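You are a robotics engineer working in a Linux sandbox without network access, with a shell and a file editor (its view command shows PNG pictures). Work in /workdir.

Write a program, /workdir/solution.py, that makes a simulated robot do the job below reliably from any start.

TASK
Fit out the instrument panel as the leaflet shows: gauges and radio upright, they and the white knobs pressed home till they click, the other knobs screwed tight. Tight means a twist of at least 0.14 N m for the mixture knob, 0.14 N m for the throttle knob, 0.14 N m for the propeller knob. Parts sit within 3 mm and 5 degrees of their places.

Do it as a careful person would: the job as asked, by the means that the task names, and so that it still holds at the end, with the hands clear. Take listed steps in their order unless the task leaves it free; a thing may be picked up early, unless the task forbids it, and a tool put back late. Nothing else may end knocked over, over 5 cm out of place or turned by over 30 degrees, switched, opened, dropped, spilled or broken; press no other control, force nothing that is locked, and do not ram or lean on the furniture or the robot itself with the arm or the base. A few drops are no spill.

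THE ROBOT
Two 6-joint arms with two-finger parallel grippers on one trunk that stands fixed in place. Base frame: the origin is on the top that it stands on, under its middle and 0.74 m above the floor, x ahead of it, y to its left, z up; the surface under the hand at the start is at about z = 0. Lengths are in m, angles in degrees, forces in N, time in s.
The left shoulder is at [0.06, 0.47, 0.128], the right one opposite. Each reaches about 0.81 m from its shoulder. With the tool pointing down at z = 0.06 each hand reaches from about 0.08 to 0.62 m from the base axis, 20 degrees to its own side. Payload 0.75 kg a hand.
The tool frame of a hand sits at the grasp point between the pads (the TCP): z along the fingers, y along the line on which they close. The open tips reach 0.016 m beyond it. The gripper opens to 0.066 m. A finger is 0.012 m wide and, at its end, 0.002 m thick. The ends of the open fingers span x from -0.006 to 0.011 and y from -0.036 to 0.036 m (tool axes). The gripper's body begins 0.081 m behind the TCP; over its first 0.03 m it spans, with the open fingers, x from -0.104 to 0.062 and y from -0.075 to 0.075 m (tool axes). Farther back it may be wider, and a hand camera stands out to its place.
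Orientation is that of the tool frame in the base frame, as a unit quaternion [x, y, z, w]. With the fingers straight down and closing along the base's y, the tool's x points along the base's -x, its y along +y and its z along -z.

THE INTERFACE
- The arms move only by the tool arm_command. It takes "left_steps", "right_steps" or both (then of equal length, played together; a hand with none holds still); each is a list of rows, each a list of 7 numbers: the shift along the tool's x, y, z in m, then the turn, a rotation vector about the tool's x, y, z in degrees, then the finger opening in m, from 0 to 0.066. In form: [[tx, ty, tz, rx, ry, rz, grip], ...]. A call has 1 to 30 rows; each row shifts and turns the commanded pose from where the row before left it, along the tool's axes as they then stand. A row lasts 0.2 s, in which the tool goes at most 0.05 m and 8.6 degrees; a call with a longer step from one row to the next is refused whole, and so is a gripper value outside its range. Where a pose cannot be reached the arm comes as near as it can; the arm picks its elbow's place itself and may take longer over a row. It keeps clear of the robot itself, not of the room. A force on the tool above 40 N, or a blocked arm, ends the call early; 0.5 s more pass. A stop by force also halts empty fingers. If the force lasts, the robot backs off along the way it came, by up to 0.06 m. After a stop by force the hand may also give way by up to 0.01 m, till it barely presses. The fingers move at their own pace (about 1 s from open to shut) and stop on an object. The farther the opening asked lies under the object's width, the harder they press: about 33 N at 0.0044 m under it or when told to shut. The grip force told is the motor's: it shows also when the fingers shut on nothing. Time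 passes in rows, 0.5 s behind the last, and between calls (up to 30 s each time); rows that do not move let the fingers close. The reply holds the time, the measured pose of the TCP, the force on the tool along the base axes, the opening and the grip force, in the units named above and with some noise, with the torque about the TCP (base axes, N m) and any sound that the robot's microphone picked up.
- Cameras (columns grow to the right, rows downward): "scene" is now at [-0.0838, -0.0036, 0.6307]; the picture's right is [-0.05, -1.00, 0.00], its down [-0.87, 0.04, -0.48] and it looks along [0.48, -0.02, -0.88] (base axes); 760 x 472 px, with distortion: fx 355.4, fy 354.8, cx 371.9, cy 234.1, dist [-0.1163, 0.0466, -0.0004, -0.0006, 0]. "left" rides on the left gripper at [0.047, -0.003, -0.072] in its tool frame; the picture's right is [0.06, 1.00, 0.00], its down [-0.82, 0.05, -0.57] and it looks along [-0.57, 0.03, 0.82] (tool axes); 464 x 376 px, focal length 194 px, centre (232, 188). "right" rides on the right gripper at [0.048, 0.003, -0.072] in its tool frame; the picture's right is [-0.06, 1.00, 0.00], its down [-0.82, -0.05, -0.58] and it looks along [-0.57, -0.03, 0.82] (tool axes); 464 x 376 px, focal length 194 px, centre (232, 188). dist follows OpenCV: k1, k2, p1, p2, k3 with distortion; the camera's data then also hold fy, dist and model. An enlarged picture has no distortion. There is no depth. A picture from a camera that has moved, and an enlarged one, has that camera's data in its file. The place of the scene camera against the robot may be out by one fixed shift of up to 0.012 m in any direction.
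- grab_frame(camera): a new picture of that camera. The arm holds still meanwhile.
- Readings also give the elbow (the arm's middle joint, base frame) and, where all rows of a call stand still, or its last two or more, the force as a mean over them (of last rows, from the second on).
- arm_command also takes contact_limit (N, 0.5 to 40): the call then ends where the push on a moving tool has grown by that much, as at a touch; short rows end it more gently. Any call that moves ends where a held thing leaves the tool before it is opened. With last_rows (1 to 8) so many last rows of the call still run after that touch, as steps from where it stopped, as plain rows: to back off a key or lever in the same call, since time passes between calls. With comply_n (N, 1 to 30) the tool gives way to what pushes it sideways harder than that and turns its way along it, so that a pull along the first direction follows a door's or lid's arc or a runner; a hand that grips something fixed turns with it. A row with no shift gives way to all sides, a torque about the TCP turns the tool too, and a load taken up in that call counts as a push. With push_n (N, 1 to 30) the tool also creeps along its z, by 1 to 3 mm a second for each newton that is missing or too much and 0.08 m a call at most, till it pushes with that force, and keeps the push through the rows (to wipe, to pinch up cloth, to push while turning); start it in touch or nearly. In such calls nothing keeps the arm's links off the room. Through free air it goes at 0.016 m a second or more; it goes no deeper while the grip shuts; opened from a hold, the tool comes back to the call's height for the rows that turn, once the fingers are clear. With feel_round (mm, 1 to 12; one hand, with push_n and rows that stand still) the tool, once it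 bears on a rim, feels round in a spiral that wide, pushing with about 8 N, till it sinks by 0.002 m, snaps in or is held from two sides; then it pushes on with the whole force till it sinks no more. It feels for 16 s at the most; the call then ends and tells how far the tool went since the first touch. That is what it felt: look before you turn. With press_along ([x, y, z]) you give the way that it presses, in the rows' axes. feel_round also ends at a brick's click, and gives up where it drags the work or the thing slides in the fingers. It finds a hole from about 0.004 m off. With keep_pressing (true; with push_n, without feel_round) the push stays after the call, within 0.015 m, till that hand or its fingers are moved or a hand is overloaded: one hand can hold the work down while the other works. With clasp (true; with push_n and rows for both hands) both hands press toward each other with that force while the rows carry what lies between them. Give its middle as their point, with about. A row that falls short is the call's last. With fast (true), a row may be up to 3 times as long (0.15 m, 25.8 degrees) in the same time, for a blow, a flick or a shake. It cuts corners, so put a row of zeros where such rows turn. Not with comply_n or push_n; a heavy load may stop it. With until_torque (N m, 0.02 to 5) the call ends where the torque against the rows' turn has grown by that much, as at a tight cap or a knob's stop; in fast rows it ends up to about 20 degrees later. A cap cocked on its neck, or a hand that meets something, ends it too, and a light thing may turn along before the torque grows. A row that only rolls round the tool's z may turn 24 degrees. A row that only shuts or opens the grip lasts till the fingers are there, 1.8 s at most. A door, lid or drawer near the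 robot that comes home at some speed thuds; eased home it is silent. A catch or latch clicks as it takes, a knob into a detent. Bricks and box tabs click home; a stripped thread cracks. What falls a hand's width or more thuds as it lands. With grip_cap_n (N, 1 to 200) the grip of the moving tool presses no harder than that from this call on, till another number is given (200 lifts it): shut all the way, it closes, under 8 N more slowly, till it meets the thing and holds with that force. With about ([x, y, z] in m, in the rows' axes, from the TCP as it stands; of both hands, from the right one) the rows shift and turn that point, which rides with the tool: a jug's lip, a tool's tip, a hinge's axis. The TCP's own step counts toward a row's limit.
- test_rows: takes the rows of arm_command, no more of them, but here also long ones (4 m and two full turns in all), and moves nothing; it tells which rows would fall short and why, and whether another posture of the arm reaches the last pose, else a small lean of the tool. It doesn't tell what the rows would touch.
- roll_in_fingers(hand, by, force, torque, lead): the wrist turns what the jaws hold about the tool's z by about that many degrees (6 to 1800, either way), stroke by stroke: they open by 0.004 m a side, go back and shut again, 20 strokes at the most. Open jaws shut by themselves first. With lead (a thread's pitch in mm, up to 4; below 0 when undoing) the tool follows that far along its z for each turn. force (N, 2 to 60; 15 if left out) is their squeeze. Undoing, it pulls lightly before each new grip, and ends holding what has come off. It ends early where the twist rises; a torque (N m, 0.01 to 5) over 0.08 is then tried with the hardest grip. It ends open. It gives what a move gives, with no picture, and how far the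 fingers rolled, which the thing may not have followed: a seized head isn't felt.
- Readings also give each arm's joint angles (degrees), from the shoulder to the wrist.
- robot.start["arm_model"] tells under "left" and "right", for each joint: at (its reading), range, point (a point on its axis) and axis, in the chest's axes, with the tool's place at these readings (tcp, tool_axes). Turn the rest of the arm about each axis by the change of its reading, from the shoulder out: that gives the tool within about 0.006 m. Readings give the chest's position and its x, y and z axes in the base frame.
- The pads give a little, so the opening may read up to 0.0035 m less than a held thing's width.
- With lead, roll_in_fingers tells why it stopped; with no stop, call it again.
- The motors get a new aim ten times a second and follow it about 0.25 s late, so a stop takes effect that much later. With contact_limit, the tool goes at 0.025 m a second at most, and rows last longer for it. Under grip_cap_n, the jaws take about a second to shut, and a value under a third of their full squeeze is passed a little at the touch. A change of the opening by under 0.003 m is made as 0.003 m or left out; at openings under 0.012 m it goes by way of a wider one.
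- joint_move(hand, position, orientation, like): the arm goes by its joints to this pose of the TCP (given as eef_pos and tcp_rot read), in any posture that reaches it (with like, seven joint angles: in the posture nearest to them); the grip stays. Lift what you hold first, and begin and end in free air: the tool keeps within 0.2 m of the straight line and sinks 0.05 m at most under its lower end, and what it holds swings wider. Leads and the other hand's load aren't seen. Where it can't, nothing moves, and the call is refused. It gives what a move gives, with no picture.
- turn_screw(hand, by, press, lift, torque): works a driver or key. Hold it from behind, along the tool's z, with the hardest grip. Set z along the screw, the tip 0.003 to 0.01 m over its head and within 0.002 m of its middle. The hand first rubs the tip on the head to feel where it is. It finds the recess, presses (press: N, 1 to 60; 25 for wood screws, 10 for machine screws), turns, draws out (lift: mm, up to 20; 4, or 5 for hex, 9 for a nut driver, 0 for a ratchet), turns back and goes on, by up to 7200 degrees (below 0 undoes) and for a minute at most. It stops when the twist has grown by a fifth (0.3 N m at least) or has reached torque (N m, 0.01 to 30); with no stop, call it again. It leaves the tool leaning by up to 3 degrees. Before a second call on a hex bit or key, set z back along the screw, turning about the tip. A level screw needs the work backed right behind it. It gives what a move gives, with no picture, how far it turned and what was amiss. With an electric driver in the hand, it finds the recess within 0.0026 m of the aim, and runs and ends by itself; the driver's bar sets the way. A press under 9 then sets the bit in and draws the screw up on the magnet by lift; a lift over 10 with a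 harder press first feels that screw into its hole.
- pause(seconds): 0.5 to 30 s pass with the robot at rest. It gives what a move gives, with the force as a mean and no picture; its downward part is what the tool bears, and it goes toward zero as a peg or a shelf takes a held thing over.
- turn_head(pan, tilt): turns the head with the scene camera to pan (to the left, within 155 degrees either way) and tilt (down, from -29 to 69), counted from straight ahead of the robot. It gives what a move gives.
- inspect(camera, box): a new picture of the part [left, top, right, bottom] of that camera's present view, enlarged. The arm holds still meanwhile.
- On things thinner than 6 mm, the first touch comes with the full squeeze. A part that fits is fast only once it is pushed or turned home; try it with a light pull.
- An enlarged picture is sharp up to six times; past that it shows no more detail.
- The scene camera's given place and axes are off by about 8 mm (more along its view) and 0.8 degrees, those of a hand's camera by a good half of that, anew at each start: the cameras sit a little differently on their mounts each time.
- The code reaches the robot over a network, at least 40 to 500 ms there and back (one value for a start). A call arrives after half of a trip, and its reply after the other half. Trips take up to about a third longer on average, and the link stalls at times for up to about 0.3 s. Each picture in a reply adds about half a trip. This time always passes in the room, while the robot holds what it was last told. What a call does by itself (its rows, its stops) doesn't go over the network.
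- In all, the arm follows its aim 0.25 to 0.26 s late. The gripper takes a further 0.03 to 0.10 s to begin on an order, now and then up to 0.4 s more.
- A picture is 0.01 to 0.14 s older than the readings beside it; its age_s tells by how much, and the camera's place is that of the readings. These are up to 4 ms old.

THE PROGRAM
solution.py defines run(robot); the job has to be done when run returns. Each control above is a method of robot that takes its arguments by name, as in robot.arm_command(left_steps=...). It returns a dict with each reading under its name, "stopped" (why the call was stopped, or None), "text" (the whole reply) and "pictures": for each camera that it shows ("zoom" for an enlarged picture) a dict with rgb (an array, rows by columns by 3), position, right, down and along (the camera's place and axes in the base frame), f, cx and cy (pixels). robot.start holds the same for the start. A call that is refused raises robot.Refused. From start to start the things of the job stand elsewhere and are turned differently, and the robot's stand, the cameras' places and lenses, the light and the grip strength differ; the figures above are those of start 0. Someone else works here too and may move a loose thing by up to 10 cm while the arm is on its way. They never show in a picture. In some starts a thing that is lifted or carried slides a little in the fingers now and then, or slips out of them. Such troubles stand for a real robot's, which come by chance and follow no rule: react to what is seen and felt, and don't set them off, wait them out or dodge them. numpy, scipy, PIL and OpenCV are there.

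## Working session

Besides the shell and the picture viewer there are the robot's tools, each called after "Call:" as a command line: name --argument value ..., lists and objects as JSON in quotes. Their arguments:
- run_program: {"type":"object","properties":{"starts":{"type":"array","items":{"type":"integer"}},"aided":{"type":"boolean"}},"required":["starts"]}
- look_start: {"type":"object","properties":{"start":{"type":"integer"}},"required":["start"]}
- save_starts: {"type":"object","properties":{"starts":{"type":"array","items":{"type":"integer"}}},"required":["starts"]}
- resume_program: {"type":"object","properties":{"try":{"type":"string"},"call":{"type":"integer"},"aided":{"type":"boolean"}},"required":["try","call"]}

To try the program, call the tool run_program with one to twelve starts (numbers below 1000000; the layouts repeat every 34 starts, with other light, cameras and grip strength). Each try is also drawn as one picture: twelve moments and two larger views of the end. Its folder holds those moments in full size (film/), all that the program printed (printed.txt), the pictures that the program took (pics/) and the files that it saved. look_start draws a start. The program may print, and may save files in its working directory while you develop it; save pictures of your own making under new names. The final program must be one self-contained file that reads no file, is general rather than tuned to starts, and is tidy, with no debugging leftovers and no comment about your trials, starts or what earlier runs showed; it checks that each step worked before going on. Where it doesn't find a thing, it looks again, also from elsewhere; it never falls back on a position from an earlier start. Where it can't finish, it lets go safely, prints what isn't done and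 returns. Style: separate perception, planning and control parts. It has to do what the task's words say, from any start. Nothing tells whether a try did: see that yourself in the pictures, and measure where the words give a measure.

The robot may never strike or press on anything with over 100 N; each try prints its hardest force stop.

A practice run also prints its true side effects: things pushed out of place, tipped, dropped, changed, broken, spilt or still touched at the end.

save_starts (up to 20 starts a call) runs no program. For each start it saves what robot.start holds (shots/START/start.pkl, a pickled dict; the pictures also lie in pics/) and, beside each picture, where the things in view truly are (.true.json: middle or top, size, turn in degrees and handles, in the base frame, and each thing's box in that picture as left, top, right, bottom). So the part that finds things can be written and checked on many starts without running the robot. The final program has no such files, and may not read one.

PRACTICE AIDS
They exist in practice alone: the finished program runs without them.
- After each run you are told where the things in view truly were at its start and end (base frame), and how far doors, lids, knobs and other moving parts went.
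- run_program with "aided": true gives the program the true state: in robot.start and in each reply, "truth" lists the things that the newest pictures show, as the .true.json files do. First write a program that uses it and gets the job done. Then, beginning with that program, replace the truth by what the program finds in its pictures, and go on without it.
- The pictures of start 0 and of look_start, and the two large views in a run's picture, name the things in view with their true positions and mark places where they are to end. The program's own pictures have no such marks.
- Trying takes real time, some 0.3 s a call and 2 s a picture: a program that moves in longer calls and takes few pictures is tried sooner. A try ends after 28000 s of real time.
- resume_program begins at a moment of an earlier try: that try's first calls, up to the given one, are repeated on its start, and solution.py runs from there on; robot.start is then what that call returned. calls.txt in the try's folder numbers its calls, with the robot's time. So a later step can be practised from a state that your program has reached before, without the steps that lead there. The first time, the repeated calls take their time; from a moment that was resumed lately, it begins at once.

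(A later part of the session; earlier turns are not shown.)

Call:
run_program --starts '[134,135,136,137,138,139,140,141,142,143,144,145]'

```text
start 134: the program ran to its end; ended at 916 s after 647 calls; force stops 4, the hardest at 41 N; side effects: none; picture: runs/036_start134/film.png
truly, at the start (base frame, m): airspeed gauge middle [0.258, 0.247, 0.017], turned -102.0 degrees; horizon gauge middle [0.145, 0.245, 0.023], turned -140.0 degrees; altitude gauge middle [0.378, 0.284, 0.02], turned -46.0 degrees; turn gauge middle [0.447, 0.187, 0.018], turned -71.0 degrees; heading gauge middle [0.194, 0.375, 0.021], turned 81.0 degrees; climb gauge middle [0.1, 0.112, 0.015], turned 46.0 degrees; radio module middle [0.298, -0.421, 0.016], turned 88.0 degrees; radio knob middle [0.242, -0.272, 0.007], turned -48.0 degrees; radio knob middle [0.396, -0.266, 0.007], turned -5.0 degrees; mixture knob middle [0.462, -0.342, 0.01], turned -41.0 degrees; throttle knob middle [0.173, -0.329, 0.01], turned -141.0 degrees; propeller knob middle [0.462, -0.283, 0.01], turned -94.0 degrees; leaflet middle [0.634, 0.047, 0.133], turned -94.0 degrees; mug middle [0.69, -0.61, 0.048], turned -110.0 degrees
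truly, at the end (base frame, m): airspeed gauge middle [0.366, 0.068, 0.047], turned -90.0 degrees; horizon gauge middle [0.366, -0.008, 0.041], turned -90.0 degrees; altitude gauge middle [0.366, -0.084, 0.044], turned -90.0 degrees; turn gauge middle [0.288, 0.068, 0.045], turned -90.0 degrees; heading gauge middle [0.288, -0.008, 0.042], turned -90.0 degrees; climb gauge middle [0.288, -0.084, 0.048], turned -90.0 degrees; radio module middle [0.212, -0.008, 0.049], turned -90.0 degrees; radio knob middle [0.212, 0.032, 0.07], turned -141.0 degrees; radio knob middle [0.212, -0.048, 0.07], turned -126.0 degrees; mixture knob middle [0.224, -0.172, 0.084], turned 78.0 degrees; throttle knob middle [0.364, -0.172, 0.084], turned -28.0 degrees; propeller knob middle [0.294, -0.172, 0.084], turned 27.0 degrees
Fitted the airspeed gauge
Fitted the horizon gauge
Fitted the altitude gauge
Fitted the turn gauge
Fitted the heading gauge
Fitted the climb gauge
Fitted the radio
Fitted the volume knob
Fitted the tuning knob
Fitted the mixture knob
Fitted the propeller knob
Fitted the throttle knob

start 135: the program ran to its end; ended at 865 s after 633 calls; force stops 0; side effects: none; picture: runs/036_start135/film.png
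truly, at the start (base frame, m): airspeed gauge middle [0.335, 0.456, 0.017], turned -93.0 degrees; horizon gauge middle [0.065, 0.192, 0.023], turned 129.0 degrees; altitude gauge middle [0.575, 0.379, 0.02], turned -54.0 degrees; turn gauge middle [0.419, 0.267, 0.018], turned -140.0 degrees; heading gauge middle [0.225, 0.489, 0.021], turned 146.0 degrees; climb gauge middle [0.275, 0.303, 0.015], turned -158.0 degrees; radio module middle [0.195, -0.244, 0.016], turned -108.0 degrees; radio knob middle [0.309, -0.307, 0.007], turned 53.0 degrees; radio knob middle [0.464, -0.04, 0.007], turned -49.0 degrees; mixture knob middle [0.394, -0.172, 0.01], turned 64.0 degrees; throttle knob middle [0.368, -0.299, 0.01], turned 126.0 degrees; propeller knob middle [0.326, -0.168, 0.01], turned -127.0 degrees; leaflet middle [0.634, -0.007, 0.133], turned -87.0 degrees
truly, at the end (base frame, m): airspeed gauge middle [0.366, 0.168, 0.047], turned -90.0 degrees; horizon gauge middle [0.366, 0.092, 0.041], turned -90.0 degrees; altitude gauge middle [0.366, 0.016, 0.044], turned -90.0 degrees; turn gauge middle [0.288, 0.168, 0.045], turned -90.0 degrees; heading gauge middle [0.288, 0.092, 0.042], turned -90.0 degrees; climb gauge middle [0.288, 0.016, 0.048], turned -90.0 degrees; radio module middle [0.212, 0.092, 0.049], turned -90.0 degrees; radio knob middle [0.212, 0.132, 0.07], turned 52.0 degrees; radio knob middle [0.212, 0.052, 0.07], turned 11.0 degrees; mixture knob middle [0.224, -0.072, 0.084], turned 122.0 degrees; throttle knob middle [0.364, -0.072, 0.084], turned -107.0 degrees; propeller knob middle [0.294, -0.072, 0.084], turned -67.0 degrees
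Fitted the airspeed gauge
Fitted the horizon gauge
Fitted the altitude gauge
Fitted the turn gauge
Fitted the heading gauge
Fitted the climb gauge
Fitted the radio
Fitted the volume knob
Fitted the tuning knob
Fitted the mixture knob
Fitted the propeller knob
Fitted the throttle knob

start 136: the program ran to its end; ended at 931 s after 666 calls; force stops 3, the hardest at 40 N; side effects: none; picture: runs/036_start136/film.png
truly, at the start (base frame, m): airspeed gauge middle [0.383, 0.331, 0.017], turned 105.0 degrees; horizon gauge middle [0.166, 0.201, 0.023], turned 134.0 degrees; altitude gauge middle [0.496, 0.339, 0.02], turned -138.0 degrees; turn gauge middle [0.454, -0.014, 0.018], turned 75.0 degrees; heading gauge middle [0.114, 0.301, 0.021], turned 45.0 degrees; climb gauge middle [0.399, 0.232, 0.015], turned 34.0 degrees; radio module middle [0.331, -0.331, 0.016], turned 145.0 degrees; radio knob middle [0.108, -0.123, 0.007], turned -165.0 degrees; radio knob middle [0.439, -0.18, 0.007], turned -163.0 degrees; mixture knob middle [0.083, 0.027, 0.01], turned 112.0 degrees; throttle knob middle [0.272, -0.465, 0.01], turned 157.0 degrees; propeller knob middle [0.183, -0.279, 0.01], turned -37.0 degrees; leaflet middle [0.625, -0.008, 0.133], turned -83.0 degrees
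truly, at the end (base frame, m): airspeed gauge middle [0.366, 0.068, 0.047], turned -90.0 degrees; horizon gauge middle [0.366, -0.008, 0.041], turned -90.0 degrees; altitude gauge middle [0.366, -0.084, 0.044], turned -90.0 degrees; turn gauge middle [0.288, 0.068, 0.045], turned -90.0 degrees; heading gauge middle [0.288, -0.008, 0.042], turned -90.0 degrees; climb gauge middle [0.288, -0.084, 0.048], turned -90.0 degrees; radio module middle [0.212, -0.008, 0.049], turned -90.0 degrees; radio knob middle [0.212, 0.032, 0.07], turned 14.0 degrees; radio knob middle [0.212, -0.048, 0.07], turned 166.0 degrees; mixture knob middle [0.224, -0.172, 0.084], turned 80.0 degrees; throttle knob middle [0.364, -0.172, 0.084], turned -57.0 degrees; propeller knob middle [0.294, -0.172, 0.084], turned -158.0 degrees
Fitted the airspeed gauge
Trouble: the horizon gauge is not where the hand expects it
Fitted the horizon gauge
Fitted the altitude gauge
Fitted the turn gauge
Fitted the heading gauge
Fitted the climb gauge
Fitted the radio
Fitted the volume knob
Fitted the tuning knob
Fitted the mixture knob
Fitted the propeller knob
Fitted the throttle knob

start 137: the program ran to its end; ended at 1117 s after 729 calls; force stops 4, the hardest at 45 N; side effects: none; picture: runs/036_start137/film.png
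truly, at the start (base frame, m): airspeed gauge middle [0.215, 0.129, 0.017], turned -74.0 degrees; horizon gauge middle [0.374, 0.128, 0.023], turned 128.0 degrees; altitude gauge middle [0.212, 0.302, 0.02], turned -24.0 degrees; turn gauge middle [0.103, -0.135, 0.018], turned -65.0 degrees; heading gauge middle [0.114, 0.256, 0.021], turned -24.0 degrees; climb gauge middle [0.257, 0.217, 0.015], turned 107.0 degrees; radio module middle [0.357, -0.518, 0.016], turned 108.0 degrees; radio knob middle [0.441, -0.186, 0.007], turned 78.0 degrees; radio knob middle [0.478, -0.267, 0.007], turned 164.0 degrees; mixture knob middle [0.395, -0.423, 0.01], turned 152.0 degrees; throttle knob middle [0.281, -0.578, 0.01], turned 162.0 degrees; propeller knob middle [0.154, -0.362, 0.01], turned -18.0 degrees; leaflet middle [0.626, -0.233, 0.133], turned -95.0 degrees
truly, at the end (base frame, m): airspeed gauge middle [0.366, -0.032, 0.047], turned -90.0 degrees; horizon gauge middle [0.366, -0.108, 0.041], turned -90.0 degrees; altitude gauge middle [0.366, -0.184, 0.044], turned -90.0 degrees; turn gauge middle [0.288, -0.032, 0.045], turned -90.0 degrees; heading gauge middle [0.288, -0.108, 0.042], turned -90.0 degrees; climb gauge middle [0.288, -0.184, 0.048], turned -90.0 degrees; radio module middle [0.212, -0.108, 0.049], turned -90.0 degrees; radio knob middle [0.212, -0.148, 0.07], turned -135.0 degrees; radio knob middle [0.212, -0.068, 0.07], turned -18.0 degrees; mixture knob middle [0.224, -0.272, 0.084], turned -72.0 degrees; throttle knob middle [0.364, -0.272, 0.084], turned -50.0 degrees; propeller knob middle [0.294, -0.272, 0.084], turned 76.0 degrees
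Fitted the airspeed gauge
Fitted the horizon gauge
Fitted the altitude gauge
Fitted the turn gauge
Fitted the heading gauge
Fitted the climb gauge
Fitted the radio
Fitted the volume knob
Fitted the tuning knob
Fitted the mixture knob
Fitted the propeller knob
Fitted the throttle knob

start 138: the program ran to its end; ended at 1044 s after 666 calls; force stops 3, the hardest at 42 N; side effects: none; picture: runs/036_start138/film.png
truly, at the start (base frame, m): airspeed gauge middle [0.203, 0.38, 0.017], turned -46.0 degrees; horizon gauge middle [0.42, 0.429, 0.023], turned -6.0 degrees; altitude gauge middle [0.536, 0.513, 0.02], turned -166.0 degrees; turn gauge middle [0.459, 0.338, 0.018], turned 41.0 degrees; heading gauge middle [0.307, 0.412, 0.021], turned -78.0 degrees; climb gauge middle [0.217, 0.555, 0.015], turned -171.0 degrees; radio module middle [0.339, -0.24, 0.016], turned 3.0 degrees; radio knob middle [0.487, -0.22, 0.007], turned 161.0 degrees; radio knob middle [0.534, -0.082, 0.007], turned 39.0 degrees; mixture knob middle [0.486, -0.094, 0.01], turned 7.0 degrees; throttle knob middle [0.469, 0.006, 0.01], turned -106.0 degrees; propeller knob middle [0.08, -0.077, 0.01], turned 4.0 degrees; leaflet middle [0.64, 0.184, 0.133], turned -98.0 degrees
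truly, at the end (base frame, m): airspeed gauge middle [0.366, 0.268, 0.047], turned -90.0 degrees; horizon gauge middle [0.366, 0.192, 0.041], turned -90.0 degrees; altitude gauge middle [0.366, 0.116, 0.044], turned -90.0 degrees; turn gauge middle [0.288, 0.268, 0.045], turned -90.0 degrees; heading gauge middle [0.288, 0.192, 0.042], turned -90.0 degrees; climb gauge middle [0.288, 0.116, 0.048], turned -90.0 degrees; radio module middle [0.212, 0.192, 0.049], turned -90.0 degrees; radio knob middle [0.212, 0.232, 0.07], turned 164.0 degrees; radio knob middle [0.212, 0.152, 0.07], turned -113.0 degrees; mixture knob middle [0.224, 0.028, 0.084], turned 150.0 degrees; throttle knob middle [0.364, 0.028, 0.084], turned 72.0 degrees; propeller knob middle [0.294, 0.028, 0.084], turned 111.0 degrees
Fitted the airspeed gauge
Fitted the horizon gauge
Fitted the altitude gauge
Fitted the turn gauge
Fitted the heading gauge
Fitted the climb gauge
Fitted the radio
Fitted the volume knob
Fitted the tuning knob
Fitted the mixture knob
Fitted the propeller knob
Fitted the throttle knob

start 139: the program ran to its end; ended at 1084 s after 683 calls; force stops 6, the hardest at 40 N; side effects: none; picture: runs/036_start139/film.png
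truly, at the start (base frame, m): airspeed gauge middle [0.445, 0.123, 0.017], turned -47.0 degrees; horizon gauge middle [0.028, -0.096, 0.023], turned 88.0 degrees; altitude gauge middle [0.322, 0.198, 0.02], turned -150.0 degrees; turn gauge middle [0.501, 0.266, 0.018], turned -104.0 degrees; heading gauge middle [0.135, 0.175, 0.021], turned -135.0 degrees; climb gauge middle [0.294, 0.292, 0.015], turned 7.0 degrees; radio module middle [0.251, -0.615, 0.016], turned 58.0 degrees; radio knob middle [0.063, -0.159, 0.007], turned 71.0 degrees; radio knob middle [0.139, -0.318, 0.007], turned 172.0 degrees; mixture knob middle [0.456, -0.232, 0.01], turned 108.0 degrees; throttle knob middle [0.347, -0.486, 0.01], turned -14.0 degrees; propeller knob middle [0.268, -0.392, 0.01], turned -41.0 degrees; leaflet middle [0.623, -0.034, 0.133], turned -91.0 degrees
truly, at the end (base frame, m): airspeed gauge middle [0.366, -0.032, 0.047], turned -90.0 degrees; horizon gauge middle [0.366, -0.108, 0.041], turned -90.0 degrees; altitude gauge middle [0.366, -0.184, 0.044], turned -90.0 degrees; turn gauge middle [0.288, -0.032, 0.045], turned -90.0 degrees; heading gauge middle [0.288, -0.108, 0.042], turned -90.0 degrees; climb gauge middle [0.288, -0.184, 0.048], turned -91.0 degrees; radio module middle [0.212, -0.108, 0.049], turned -90.0 degrees; radio knob middle [0.212, -0.148, 0.07], turned 132.0 degrees; radio knob middle [0.212, -0.068, 0.07], turned 113.0 degrees; mixture knob middle [0.224, -0.272, 0.084], turned -102.0 degrees; throttle knob middle [0.364, -0.272, 0.084], turned 109.0 degrees; propeller knob middle [0.294, -0.272, 0.084], turned 80.0 degrees
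Fitted the airspeed gauge
Fitted the horizon gauge
Fitted the altitude gauge
Fitted the turn gauge
Fitted the heading gauge
Fitted the climb gauge
Fitted the radio
Fitted the volume knob
Fitted the tuning knob
Fitted the mixture knob
Fitted the propeller knob
Fitted the throttle knob

start 140: the program ran to its end; ended at 1067 s after 661 calls; force stops 2, the hardest at 40 N; side effects: none; picture: runs/036_start140/film.png
truly, at the start (base frame, m): airspeed gauge middle [0.382, 0.288, 0.017], turned 134.0 degrees; horizon gauge middle [0.223, 0.311, 0.023], turned 70.0 degrees; altitude gauge middle [0.413, 0.455, 0.02], turned -32.0 degrees; turn gauge middle [0.545, 0.312, 0.018], turned -26.0 degrees; heading gauge middle [0.279, 0.457, 0.021], turned -145.0 degrees; climb gauge middle [0.108, 0.28, 0.015], turned -80.0 degrees; radio module middle [0.196, -0.347, 0.016], turned 83.0 degrees; radio knob middle [0.394, -0.17, 0.007], turned 45.0 degrees; radio knob middle [0.312, -0.225, 0.007], turned -78.0 degrees; mixture knob middle [0.451, -0.098, 0.01], turned -129.0 degrees; throttle knob middle [0.479, -0.15, 0.01], turned 23.0 degrees; propeller knob middle [0.179, -0.188, 0.01], turned -165.0 degrees; leaflet middle [0.633, -0.001, 0.133], turned -83.0 degrees
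truly, at the end (base frame, m): airspeed gauge middle [0.366, 0.168, 0.047], turned -90.0 degrees; horizon gauge middle [0.366, 0.092, 0.041], turned -90.0 degrees; altitude gauge middle [0.366, 0.016, 0.044], turned -90.0 degrees; turn gauge middle [0.288, 0.168, 0.045], turned -90.0 degrees; heading gauge middle [0.288, 0.092, 0.042], turned -90.0 degrees; climb gauge middle [0.288, 0.016, 0.048], turned -90.0 degrees; radio module middle [0.212, 0.092, 0.049], turned -90.0 degrees; radio knob middle [0.212, 0.052, 0.07], turned 76.0 degrees; radio knob middle [0.212, 0.132, 0.07], turned -79.0 degrees; mixture knob middle [0.224, -0.072, 0.084], turned 19.0 degrees; throttle knob middle [0.364, -0.072, 0.084], turned 150.0 degrees; propeller knob middle [0.294, -0.072, 0.084], turned -136.0 degrees
Fitted the airspeed gauge
Fitted the horizon gauge
Fitted the altitude gauge
Fitted the turn gauge
Trouble: the heading gauge is not where the hand expects it
Fitted the heading gauge
Fitted the climb gauge
Fitted the radio
Fitted the volume knob
Fitted the tuning knob
Fitted the mixture knob
Fitted the propeller knob
Fitted the throttle knob

start 141: the program ran to its end; ended at 1077 s after 659 calls; force stops 3, the hardest at 40 N; side effects: none; picture: runs/036_start141/film.png
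truly, at the start (base frame, m): airspeed gauge middle [0.463, 0.02, 0.017], turned 7.0 degrees; horizon gauge middle [0.304, 0.523, 0.023], turned -5.0 degrees; altitude gauge middle [0.264, 0.322, 0.02], turned 137.0 degrees; turn gauge middle [0.122, 0.223, 0.018], turned -92.0 degrees; heading gauge middle [0.241, 0.439, 0.021], turned -167.0 degrees; climb gauge middle [0.594, 0.328, 0.015], turned -17.0 degrees; radio module middle [0.163, -0.246, 0.016], turned -129.0 degrees; radio knob middle [0.083, -0.332, 0.007], turned -118.0 degrees; radio knob middle [0.289, -0.242, 0.007], turned 126.0 degrees; mixture knob middle [0.327, -0.359, 0.01], turned -57.0 degrees; throttle knob middle [0.258, -0.332, 0.01], turned 53.0 degrees; propeller knob middle [0.491, -0.146, 0.01], turned -167.0 degrees; leaflet middle [0.636, 0.054, 0.133], turned -86.0 degrees
truly, at the end (base frame, m): airspeed gauge middle [0.366, 0.168, 0.047], turned -91.0 degrees; horizon gauge middle [0.366, 0.092, 0.041], turned -90.0 degrees; altitude gauge middle [0.366, 0.016, 0.044], turned -90.0 degrees; turn gauge middle [0.288, 0.168, 0.045], turned -90.0 degrees; heading gauge middle [0.288, 0.092, 0.042], turned -90.0 degrees; climb gauge middle [0.288, 0.016, 0.048], turned -90.0 degrees; radio module middle [0.212, 0.092, 0.049], turned -90.0 degrees; radio knob middle [0.212, 0.052, 0.07], turned -68.0 degrees; radio knob middle [0.212, 0.132, 0.07], turned 128.0 degrees; mixture knob middle [0.224, -0.072, 0.084], turned 64.0 degrees; throttle knob middle [0.364, -0.072, 0.084], turned 175.0 degrees; propeller knob middle [0.294, -0.072, 0.084], turned -75.0 degrees
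Fitted the airspeed gauge
Fitted the horizon gauge
Fitted the altitude gauge
Fitted the turn gauge
Fitted the heading gauge
Fitted the climb gauge
Fitted the radio
Fitted the volume knob
Fitted the tuning knob
Fitted the mixture knob
Fitted the propeller knob
Fitted the throttle knob

start 142: the program ran to its end; ended at 1055 s after 790 calls; force stops 4, the hardest at 44 N; side effects: none; picture: runs/036_start142/film.png
truly, at the start (base frame, m): airspeed gauge middle [0.271, 0.369, 0.017], turned 106.0 degrees; horizon gauge middle [0.444, 0.327, 0.023], turned -124.0 degrees; altitude gauge middle [0.388, 0.412, 0.02], turned -77.0 degrees; turn gauge middle [0.333, 0.238, 0.018], turned -105.0 degrees; heading gauge middle [0.149, 0.286, 0.021], turned 101.0 degrees; climb gauge middle [0.242, 0.278, 0.015], turned 46.0 degrees; radio module middle [0.385, -0.382, 0.016], turned -120.0 degrees; radio knob middle [0.448, -0.065, 0.007], turned 109.0 degrees; radio knob middle [0.551, -0.294, 0.007], turned -134.0 degrees; mixture knob middle [0.149, -0.22, 0.01], turned -161.0 degrees; throttle knob middle [0.387, -0.267, 0.01], turned -70.0 degrees; propeller knob middle [0.125, 0.021, 0.01], turned 28.0 degrees; leaflet middle [0.606, 0.041, 0.133], turned -92.0 degrees
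truly, at the end (base frame, m): airspeed gauge middle [0.366, 0.118, 0.047], turned -90.0 degrees; horizon gauge middle [0.366, 0.042, 0.041], turned -90.0 degrees; altitude gauge middle [0.366, -0.034, 0.044], turned -90.0 degrees; turn gauge middle [0.288, 0.118, 0.045], turned -90.0 degrees; heading gauge middle [0.288, 0.042, 0.042], turned -90.0 degrees; climb gauge middle [0.288, -0.034, 0.048], turned -90.0 degrees; radio module middle [0.212, 0.042, 0.049], turned -90.0 degrees; radio knob middle [0.212, 0.082, 0.07], turned 139.0 degrees; radio knob middle [0.212, 0.002, 0.07], turned 78.0 degrees; mixture knob middle [0.224, -0.122, 0.084], turned -64.0 degrees; throttle knob middle [0.364, -0.122, 0.084], turned 42.0 degrees; propeller knob middle [0.294, -0.122, 0.084], turned 178.0 degrees
Fitted the airspeed gauge
Fitted the horizon gauge
Fitted the altitude gauge
Fitted the turn gauge
Fitted the heading gauge
Fitted the climb gauge
Trouble: the fingers do not hold the radio
Fitted the radio
Fitted the volume knob
Fitted the tuning knob
Fitted the mixture knob
Fitted the propeller knob
Fitted the throttle knob

start 143: the program ran to its end; ended at 1067 s after 615 calls; force stops 5, the hardest at 40 N; side effects: none; picture: runs/036_start143/film.png
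truly, at the start (base frame, m): airspeed gauge middle [0.462, 0.311, 0.017], turned -56.0 degrees; horizon gauge middle [0.041, 0.114, 0.023], turned 74.0 degrees; altitude gauge middle [0.497, 0.141, 0.02], turned -98.0 degrees; turn gauge middle [0.185, 0.3, 0.018], turned -135.0 degrees; heading gauge middle [0.22, 0.417, 0.021], turned 146.0 degrees; climb gauge middle [0.297, 0.171, 0.015], turned -69.0 degrees; radio module middle [0.101, -0.237, 0.016], turned -174.0 degrees; radio knob middle [0.399, -0.268, 0.007], turned -163.0 degrees; radio knob middle [0.273, -0.274, 0.007], turned 97.0 degrees; mixture knob middle [0.367, -0.477, 0.01], turned -152.0 degrees; throttle knob middle [0.163, -0.313, 0.01], turned -122.0 degrees; propeller knob middle [0.201, -0.379, 0.01], turned 134.0 degrees; leaflet middle [0.6, -0.12, 0.133], turned -91.0 degrees
truly, at the end (base frame, m): airspeed gauge middle [0.366, 0.068, 0.047], turned -90.0 degrees; horizon gauge middle [0.366, -0.008, 0.041], turned -90.0 degrees; altitude gauge middle [0.366, -0.084, 0.044], turned -90.0 degrees; turn gauge middle [0.288, 0.068, 0.045], turned -90.0 degrees; heading gauge middle [0.288, -0.008, 0.042], turned -90.0 degrees; climb gauge middle [0.288, -0.084, 0.048], turned -90.0 degrees; radio module middle [0.212, -0.008, 0.049], turned -90.0 degrees; radio knob middle [0.212, -0.048, 0.07], turned 78.0 degrees; radio knob middle [0.212, 0.032, 0.07], turned 4.0 degrees; mixture knob middle [0.224, -0.172, 0.084], turned -2.0 degrees; throttle knob middle [0.364, -0.172, 0.084], turned -63.0 degrees; propeller knob middle [0.294, -0.172, 0.084], turned -135.0 degrees
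Fitted the airspeed gauge
Fitted the horizon gauge
Fitted the altitude gauge
Fitted the turn gauge
Fitted the heading gauge
Fitted the climb gauge
Fitted the radio
Fitted the volume knob
Fitted the tuning knob
Fitted the mixture knob
Fitted the propeller knob
Fitted the throttle knob

start 144: the program ran to its end; ended at 1048 s after 608 calls; force stops 2, the hardest at 40 N; side effects: none; picture: runs/036_start144/film.png
truly, at the start (base frame, m): airspeed gauge middle [0.136, 0.018, 0.017], turned 143.0 degrees; horizon gauge middle [0.475, 0.296, 0.023], turned 179.0 degrees; altitude gauge middle [0.458, 0.063, 0.02], turned 174.0 degrees; turn gauge middle [0.367, 0.193, 0.018], turned -26.0 degrees; heading gauge middle [0.14, 0.338, 0.021], turned 124.0 degrees; climb gauge middle [0.237, 0.186, 0.015], turned 13.0 degrees; radio module middle [0.406, -0.438, 0.016], turned 53.0 degrees; radio knob middle [0.322, -0.38, 0.007], turned 106.0 degrees; radio knob middle [0.449, -0.281, 0.007], turned -158.0 degrees; mixture knob middle [0.028, -0.149, 0.01], turned -83.0 degrees; throttle knob middle [0.248, -0.272, 0.01], turned -166.0 degrees; propeller knob middle [0.383, -0.257, 0.01], turned -136.0 degrees; magnifying glass middle [0.69, 0.48, 0.009], turned -78.0 degrees; leaflet middle [0.632, -0.059, 0.133], turned -92.0 degrees
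truly, at the end (base frame, m): airspeed gauge middle [0.366, 0.068, 0.047], turned -90.0 degrees; horizon gauge middle [0.366, -0.008, 0.041], turned -90.0 degrees; altitude gauge middle [0.366, -0.084, 0.044], turned -90.0 degrees; turn gauge middle [0.288, 0.068, 0.045], turned -90.0 degrees; heading gauge middle [0.288, -0.008, 0.042], turned -90.0 degrees; climb gauge middle [0.288, -0.084, 0.048], turned -90.0 degrees; radio module middle [0.212, -0.008, 0.049], turned -90.0 degrees; radio knob middle [0.212, 0.032, 0.07], turned -106.0 degrees; radio knob middle [0.212, -0.048, 0.07], turned -37.0 degrees; mixture knob middle [0.224, -0.172, 0.084], turned 7.0 degrees; throttle knob middle [0.364, -0.172, 0.084], turned 74.0 degrees; propeller knob middle [0.294, -0.172, 0.084], turned -69.0 degrees
Fitted the airspeed gauge
Trouble: the horizon gauge is not where the hand expects it
Fitted the horizon gauge
Fitted the altitude gauge
Fitted the turn gauge
Fitted the heading gauge
Fitted the climb gauge
Fitted the radio
Fitted the volume knob
Fitted the tuning knob
Fitted the mixture knob
Fitted the propeller knob
Fitted the throttle knob

start 145: the program ran to its end; ended at 1192 s after 802 calls; force stops 6, the hardest at 48 N; side effects: none; picture: runs/036_start145/film.png
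truly, at the start (base frame, m): airspeed gauge middle [0.266, 0.384, 0.017], turned -149.0 degrees; horizon gauge middle [0.117, 0.18, 0.023], turned -62.0 degrees; altitude gauge middle [0.474, -0.049, 0.02], turned -115.0 degrees; turn gauge middle [0.497, 0.283, 0.018], turned 96.0 degrees; heading gauge middle [0.129, 0.298, 0.021], turned 87.0 degrees; climb gauge middle [0.219, 0.186, 0.015], turned -76.0 degrees; radio module middle [0.516, -0.335, 0.016], turned -178.0 degrees; radio knob middle [0.054, -0.232, 0.007], turned 97.0 degrees; radio knob middle [0.036, -0.354, 0.007], turned 44.0 degrees; mixture knob middle [0.083, -0.028, 0.01], turned 92.0 degrees; throttle knob middle [0.242, -0.354, 0.01], turned -39.0 degrees; propeller knob middle [0.187, -0.372, 0.01], turned -78.0 degrees; leaflet middle [0.658, -0.031, 0.133], turned -90.0 degrees
truly, at the end (base frame, m): airspeed gauge middle [0.366, 0.068, 0.047], turned -90.0 degrees; horizon gauge middle [0.366, -0.008, 0.041], turned -90.0 degrees; altitude gauge middle [0.366, -0.084, 0.044], turned -90.0 degrees; turn gauge middle [0.288, 0.068, 0.045], turned -90.0 degrees; heading gauge middle [0.288, -0.008, 0.042], turned -90.0 degrees; climb gauge middle [0.288, -0.084, 0.048], turned -90.0 degrees; radio module middle [0.212, -0.008, 0.049], turned -90.0 degrees; radio knob middle [0.212, 0.032, 0.07], turned 153.0 degrees; radio knob middle [0.036, -0.354, 0.007], turned 44.0 degrees; mixture knob middle [0.224, -0.172, 0.084], turned -92.0 degrees; throttle knob middle [0.364, -0.172, 0.084], turned 50.0 degrees; propeller knob middle [0.294, -0.172, 0.084], turned 75.0 degrees
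Fitted the airspeed gauge
Fitted the horizon gauge
Fitted the altitude gauge
Fitted the turn gauge
Fitted the heading gauge
Fitted the climb gauge
Fitted the radio
Fitted the volume knob
Trouble: the fingers do not get round the tuning knob
Trouble: the fingers do not get round the tuning knob
Trouble: the tuning knob is not where the hand expects it
Trouble: the tuning knob is nowhere to be seen
Trouble: the tuning knob is nowhere to be seen
Trouble: the tuning knob is nowhere to be seen
Trouble: the tuning knob is nowhere to be seen
Not done: the tuning knob: the tuning knob is nowhere to be seen
Fitted the mixture knob
Fitted the propeller knob
Fitted the throttle knob
```

```bash
cd /workdir/dev; cat tt.sh; cat t_c.py | head -40; ls ../runs/036_start145; wc -l ../runs/036_start145/calls.txt; head -c 1500 ../runs/036_start145/calls.txt; ls ../runs/036_start145/pics | wc -l
```

```text
#!/bin/bash
# tt.sh RUN FROM TO [grep -v pattern]
awk -v a=$2 -v b=$3 '$1+0>=a && $1+0<=b' /workdir/runs/$1*/trace.txt | grep -v -E "${4:-found|  panel|grip 0|carry_over|pick_up|let_go|line_up}" | cut -c1-${W:-130} | sed 's/  */ /g'
from rl import *
R=Run(sys.argv[1]); h=sys.argv[4]; nm=sys.argv[5]; 
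for i in range(int(sys.argv[2]),int(sys.argv[3])+1):
    n,k,r=R.L[i]
    t=[(x['centre'],x['tilt']) for x in r.get('truth',[]) if x['name'].startswith(nm)]
    if len(t)>1 and h+'_eef_pos' in r: t=[min(t,key=lambda x:np.linalg.norm(np.subtract(x[0],r[h+'_eef_pos'])[:2]))]
    if n!='arm_command': print(i,n,t); continue
    print(i,len(k[h+'_steps']),(np.sum(k[h+'_steps'],0)[:6]*[1e3,1e3,1e3,1,1,1]).round(1),(np.array(r[h+'_eef_pos'])*1e3).round(1),r[h+'_wrist_force'],r[h+'_grip_width'],r[h+'_joint angles'],t,r.get('heard',''),(r.get('stopped') or '')[:50])
calls.txt
film
film.png
pics
printed.txt
solution.py
802 ../runs/036_start145/calls.txt
1 0.9 s joint_move
2 1.7 s joint_move
3 4.6 s arm_command
4 8.3 s arm_command
5 9.5 s turn_head
6 9.6 s grab_frame
7 9.8 s inspect
8 11.3 s turn_head
9 11.4 s grab_frame
10 11.6 s inspect
11 11.9 s inspect
12 12.1 s inspect
13 12.3 s inspect
14 12.6 s inspect
15 12.8 s inspect
16 44.5 s arm_command
17 44.6 s grab_frame
18 48.4 s arm_command
19 48.6 s grab_frame
20 51.1 s arm_command
21 51.3 s grab_frame
22 57.4 s arm_command
23 57.6 s grab_frame
24 60.2 s arm_command
25 60.3 s grab_frame
26 66.2 s arm_command
27 70.1 s arm_command
28 70.3 s grab_frame
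29 74.0 s arm_command
30 74.1 s grab_frame
31 76.7 s arm_command
32 76.8 s grab_frame
33 82.9 s arm_command
34 83.0 s grab_frame
35 85.6 s arm_command
36 85.7 s grab_frame
37 90.5 s arm_command
38 93.1 s arm_command
39 93.2 s inspect
40 94.5 s arm_command
41 94.6 s inspect
42 96.0 s arm_command
43 97.1 s arm_command
44 98.9 s arm_command
45 99.1 s inspect
46 100.8 s arm_command
47 100.9 s inspect
48 103.8 s arm_command
49 103.9 s inspect
50 105.2 s arm_command
51 105.4 s grab_frame
52 106.5 s arm_command
53 107.6 s arm_command
54 108.7 s arm_command
55 109.7 s arm_command
56 110.8 s arm_command
57 111.9 s arm_command
58 112.0 s inspect
59 112.4 s grab_frame
60 113.5 s arm_command
61 114.6 s arm_command
62 114.7 s inspect
63 116.4 s arm_command
64 116.5 s inspect
65 117.8 s arm_command
66 118.0 s inspect
67 119.2 s arm_command
68 120.1 s arm_command
69 120.9 s arm_command
70 121.8 s arm_command
71 123.9 s arm_command
72 125.4 s a560
```

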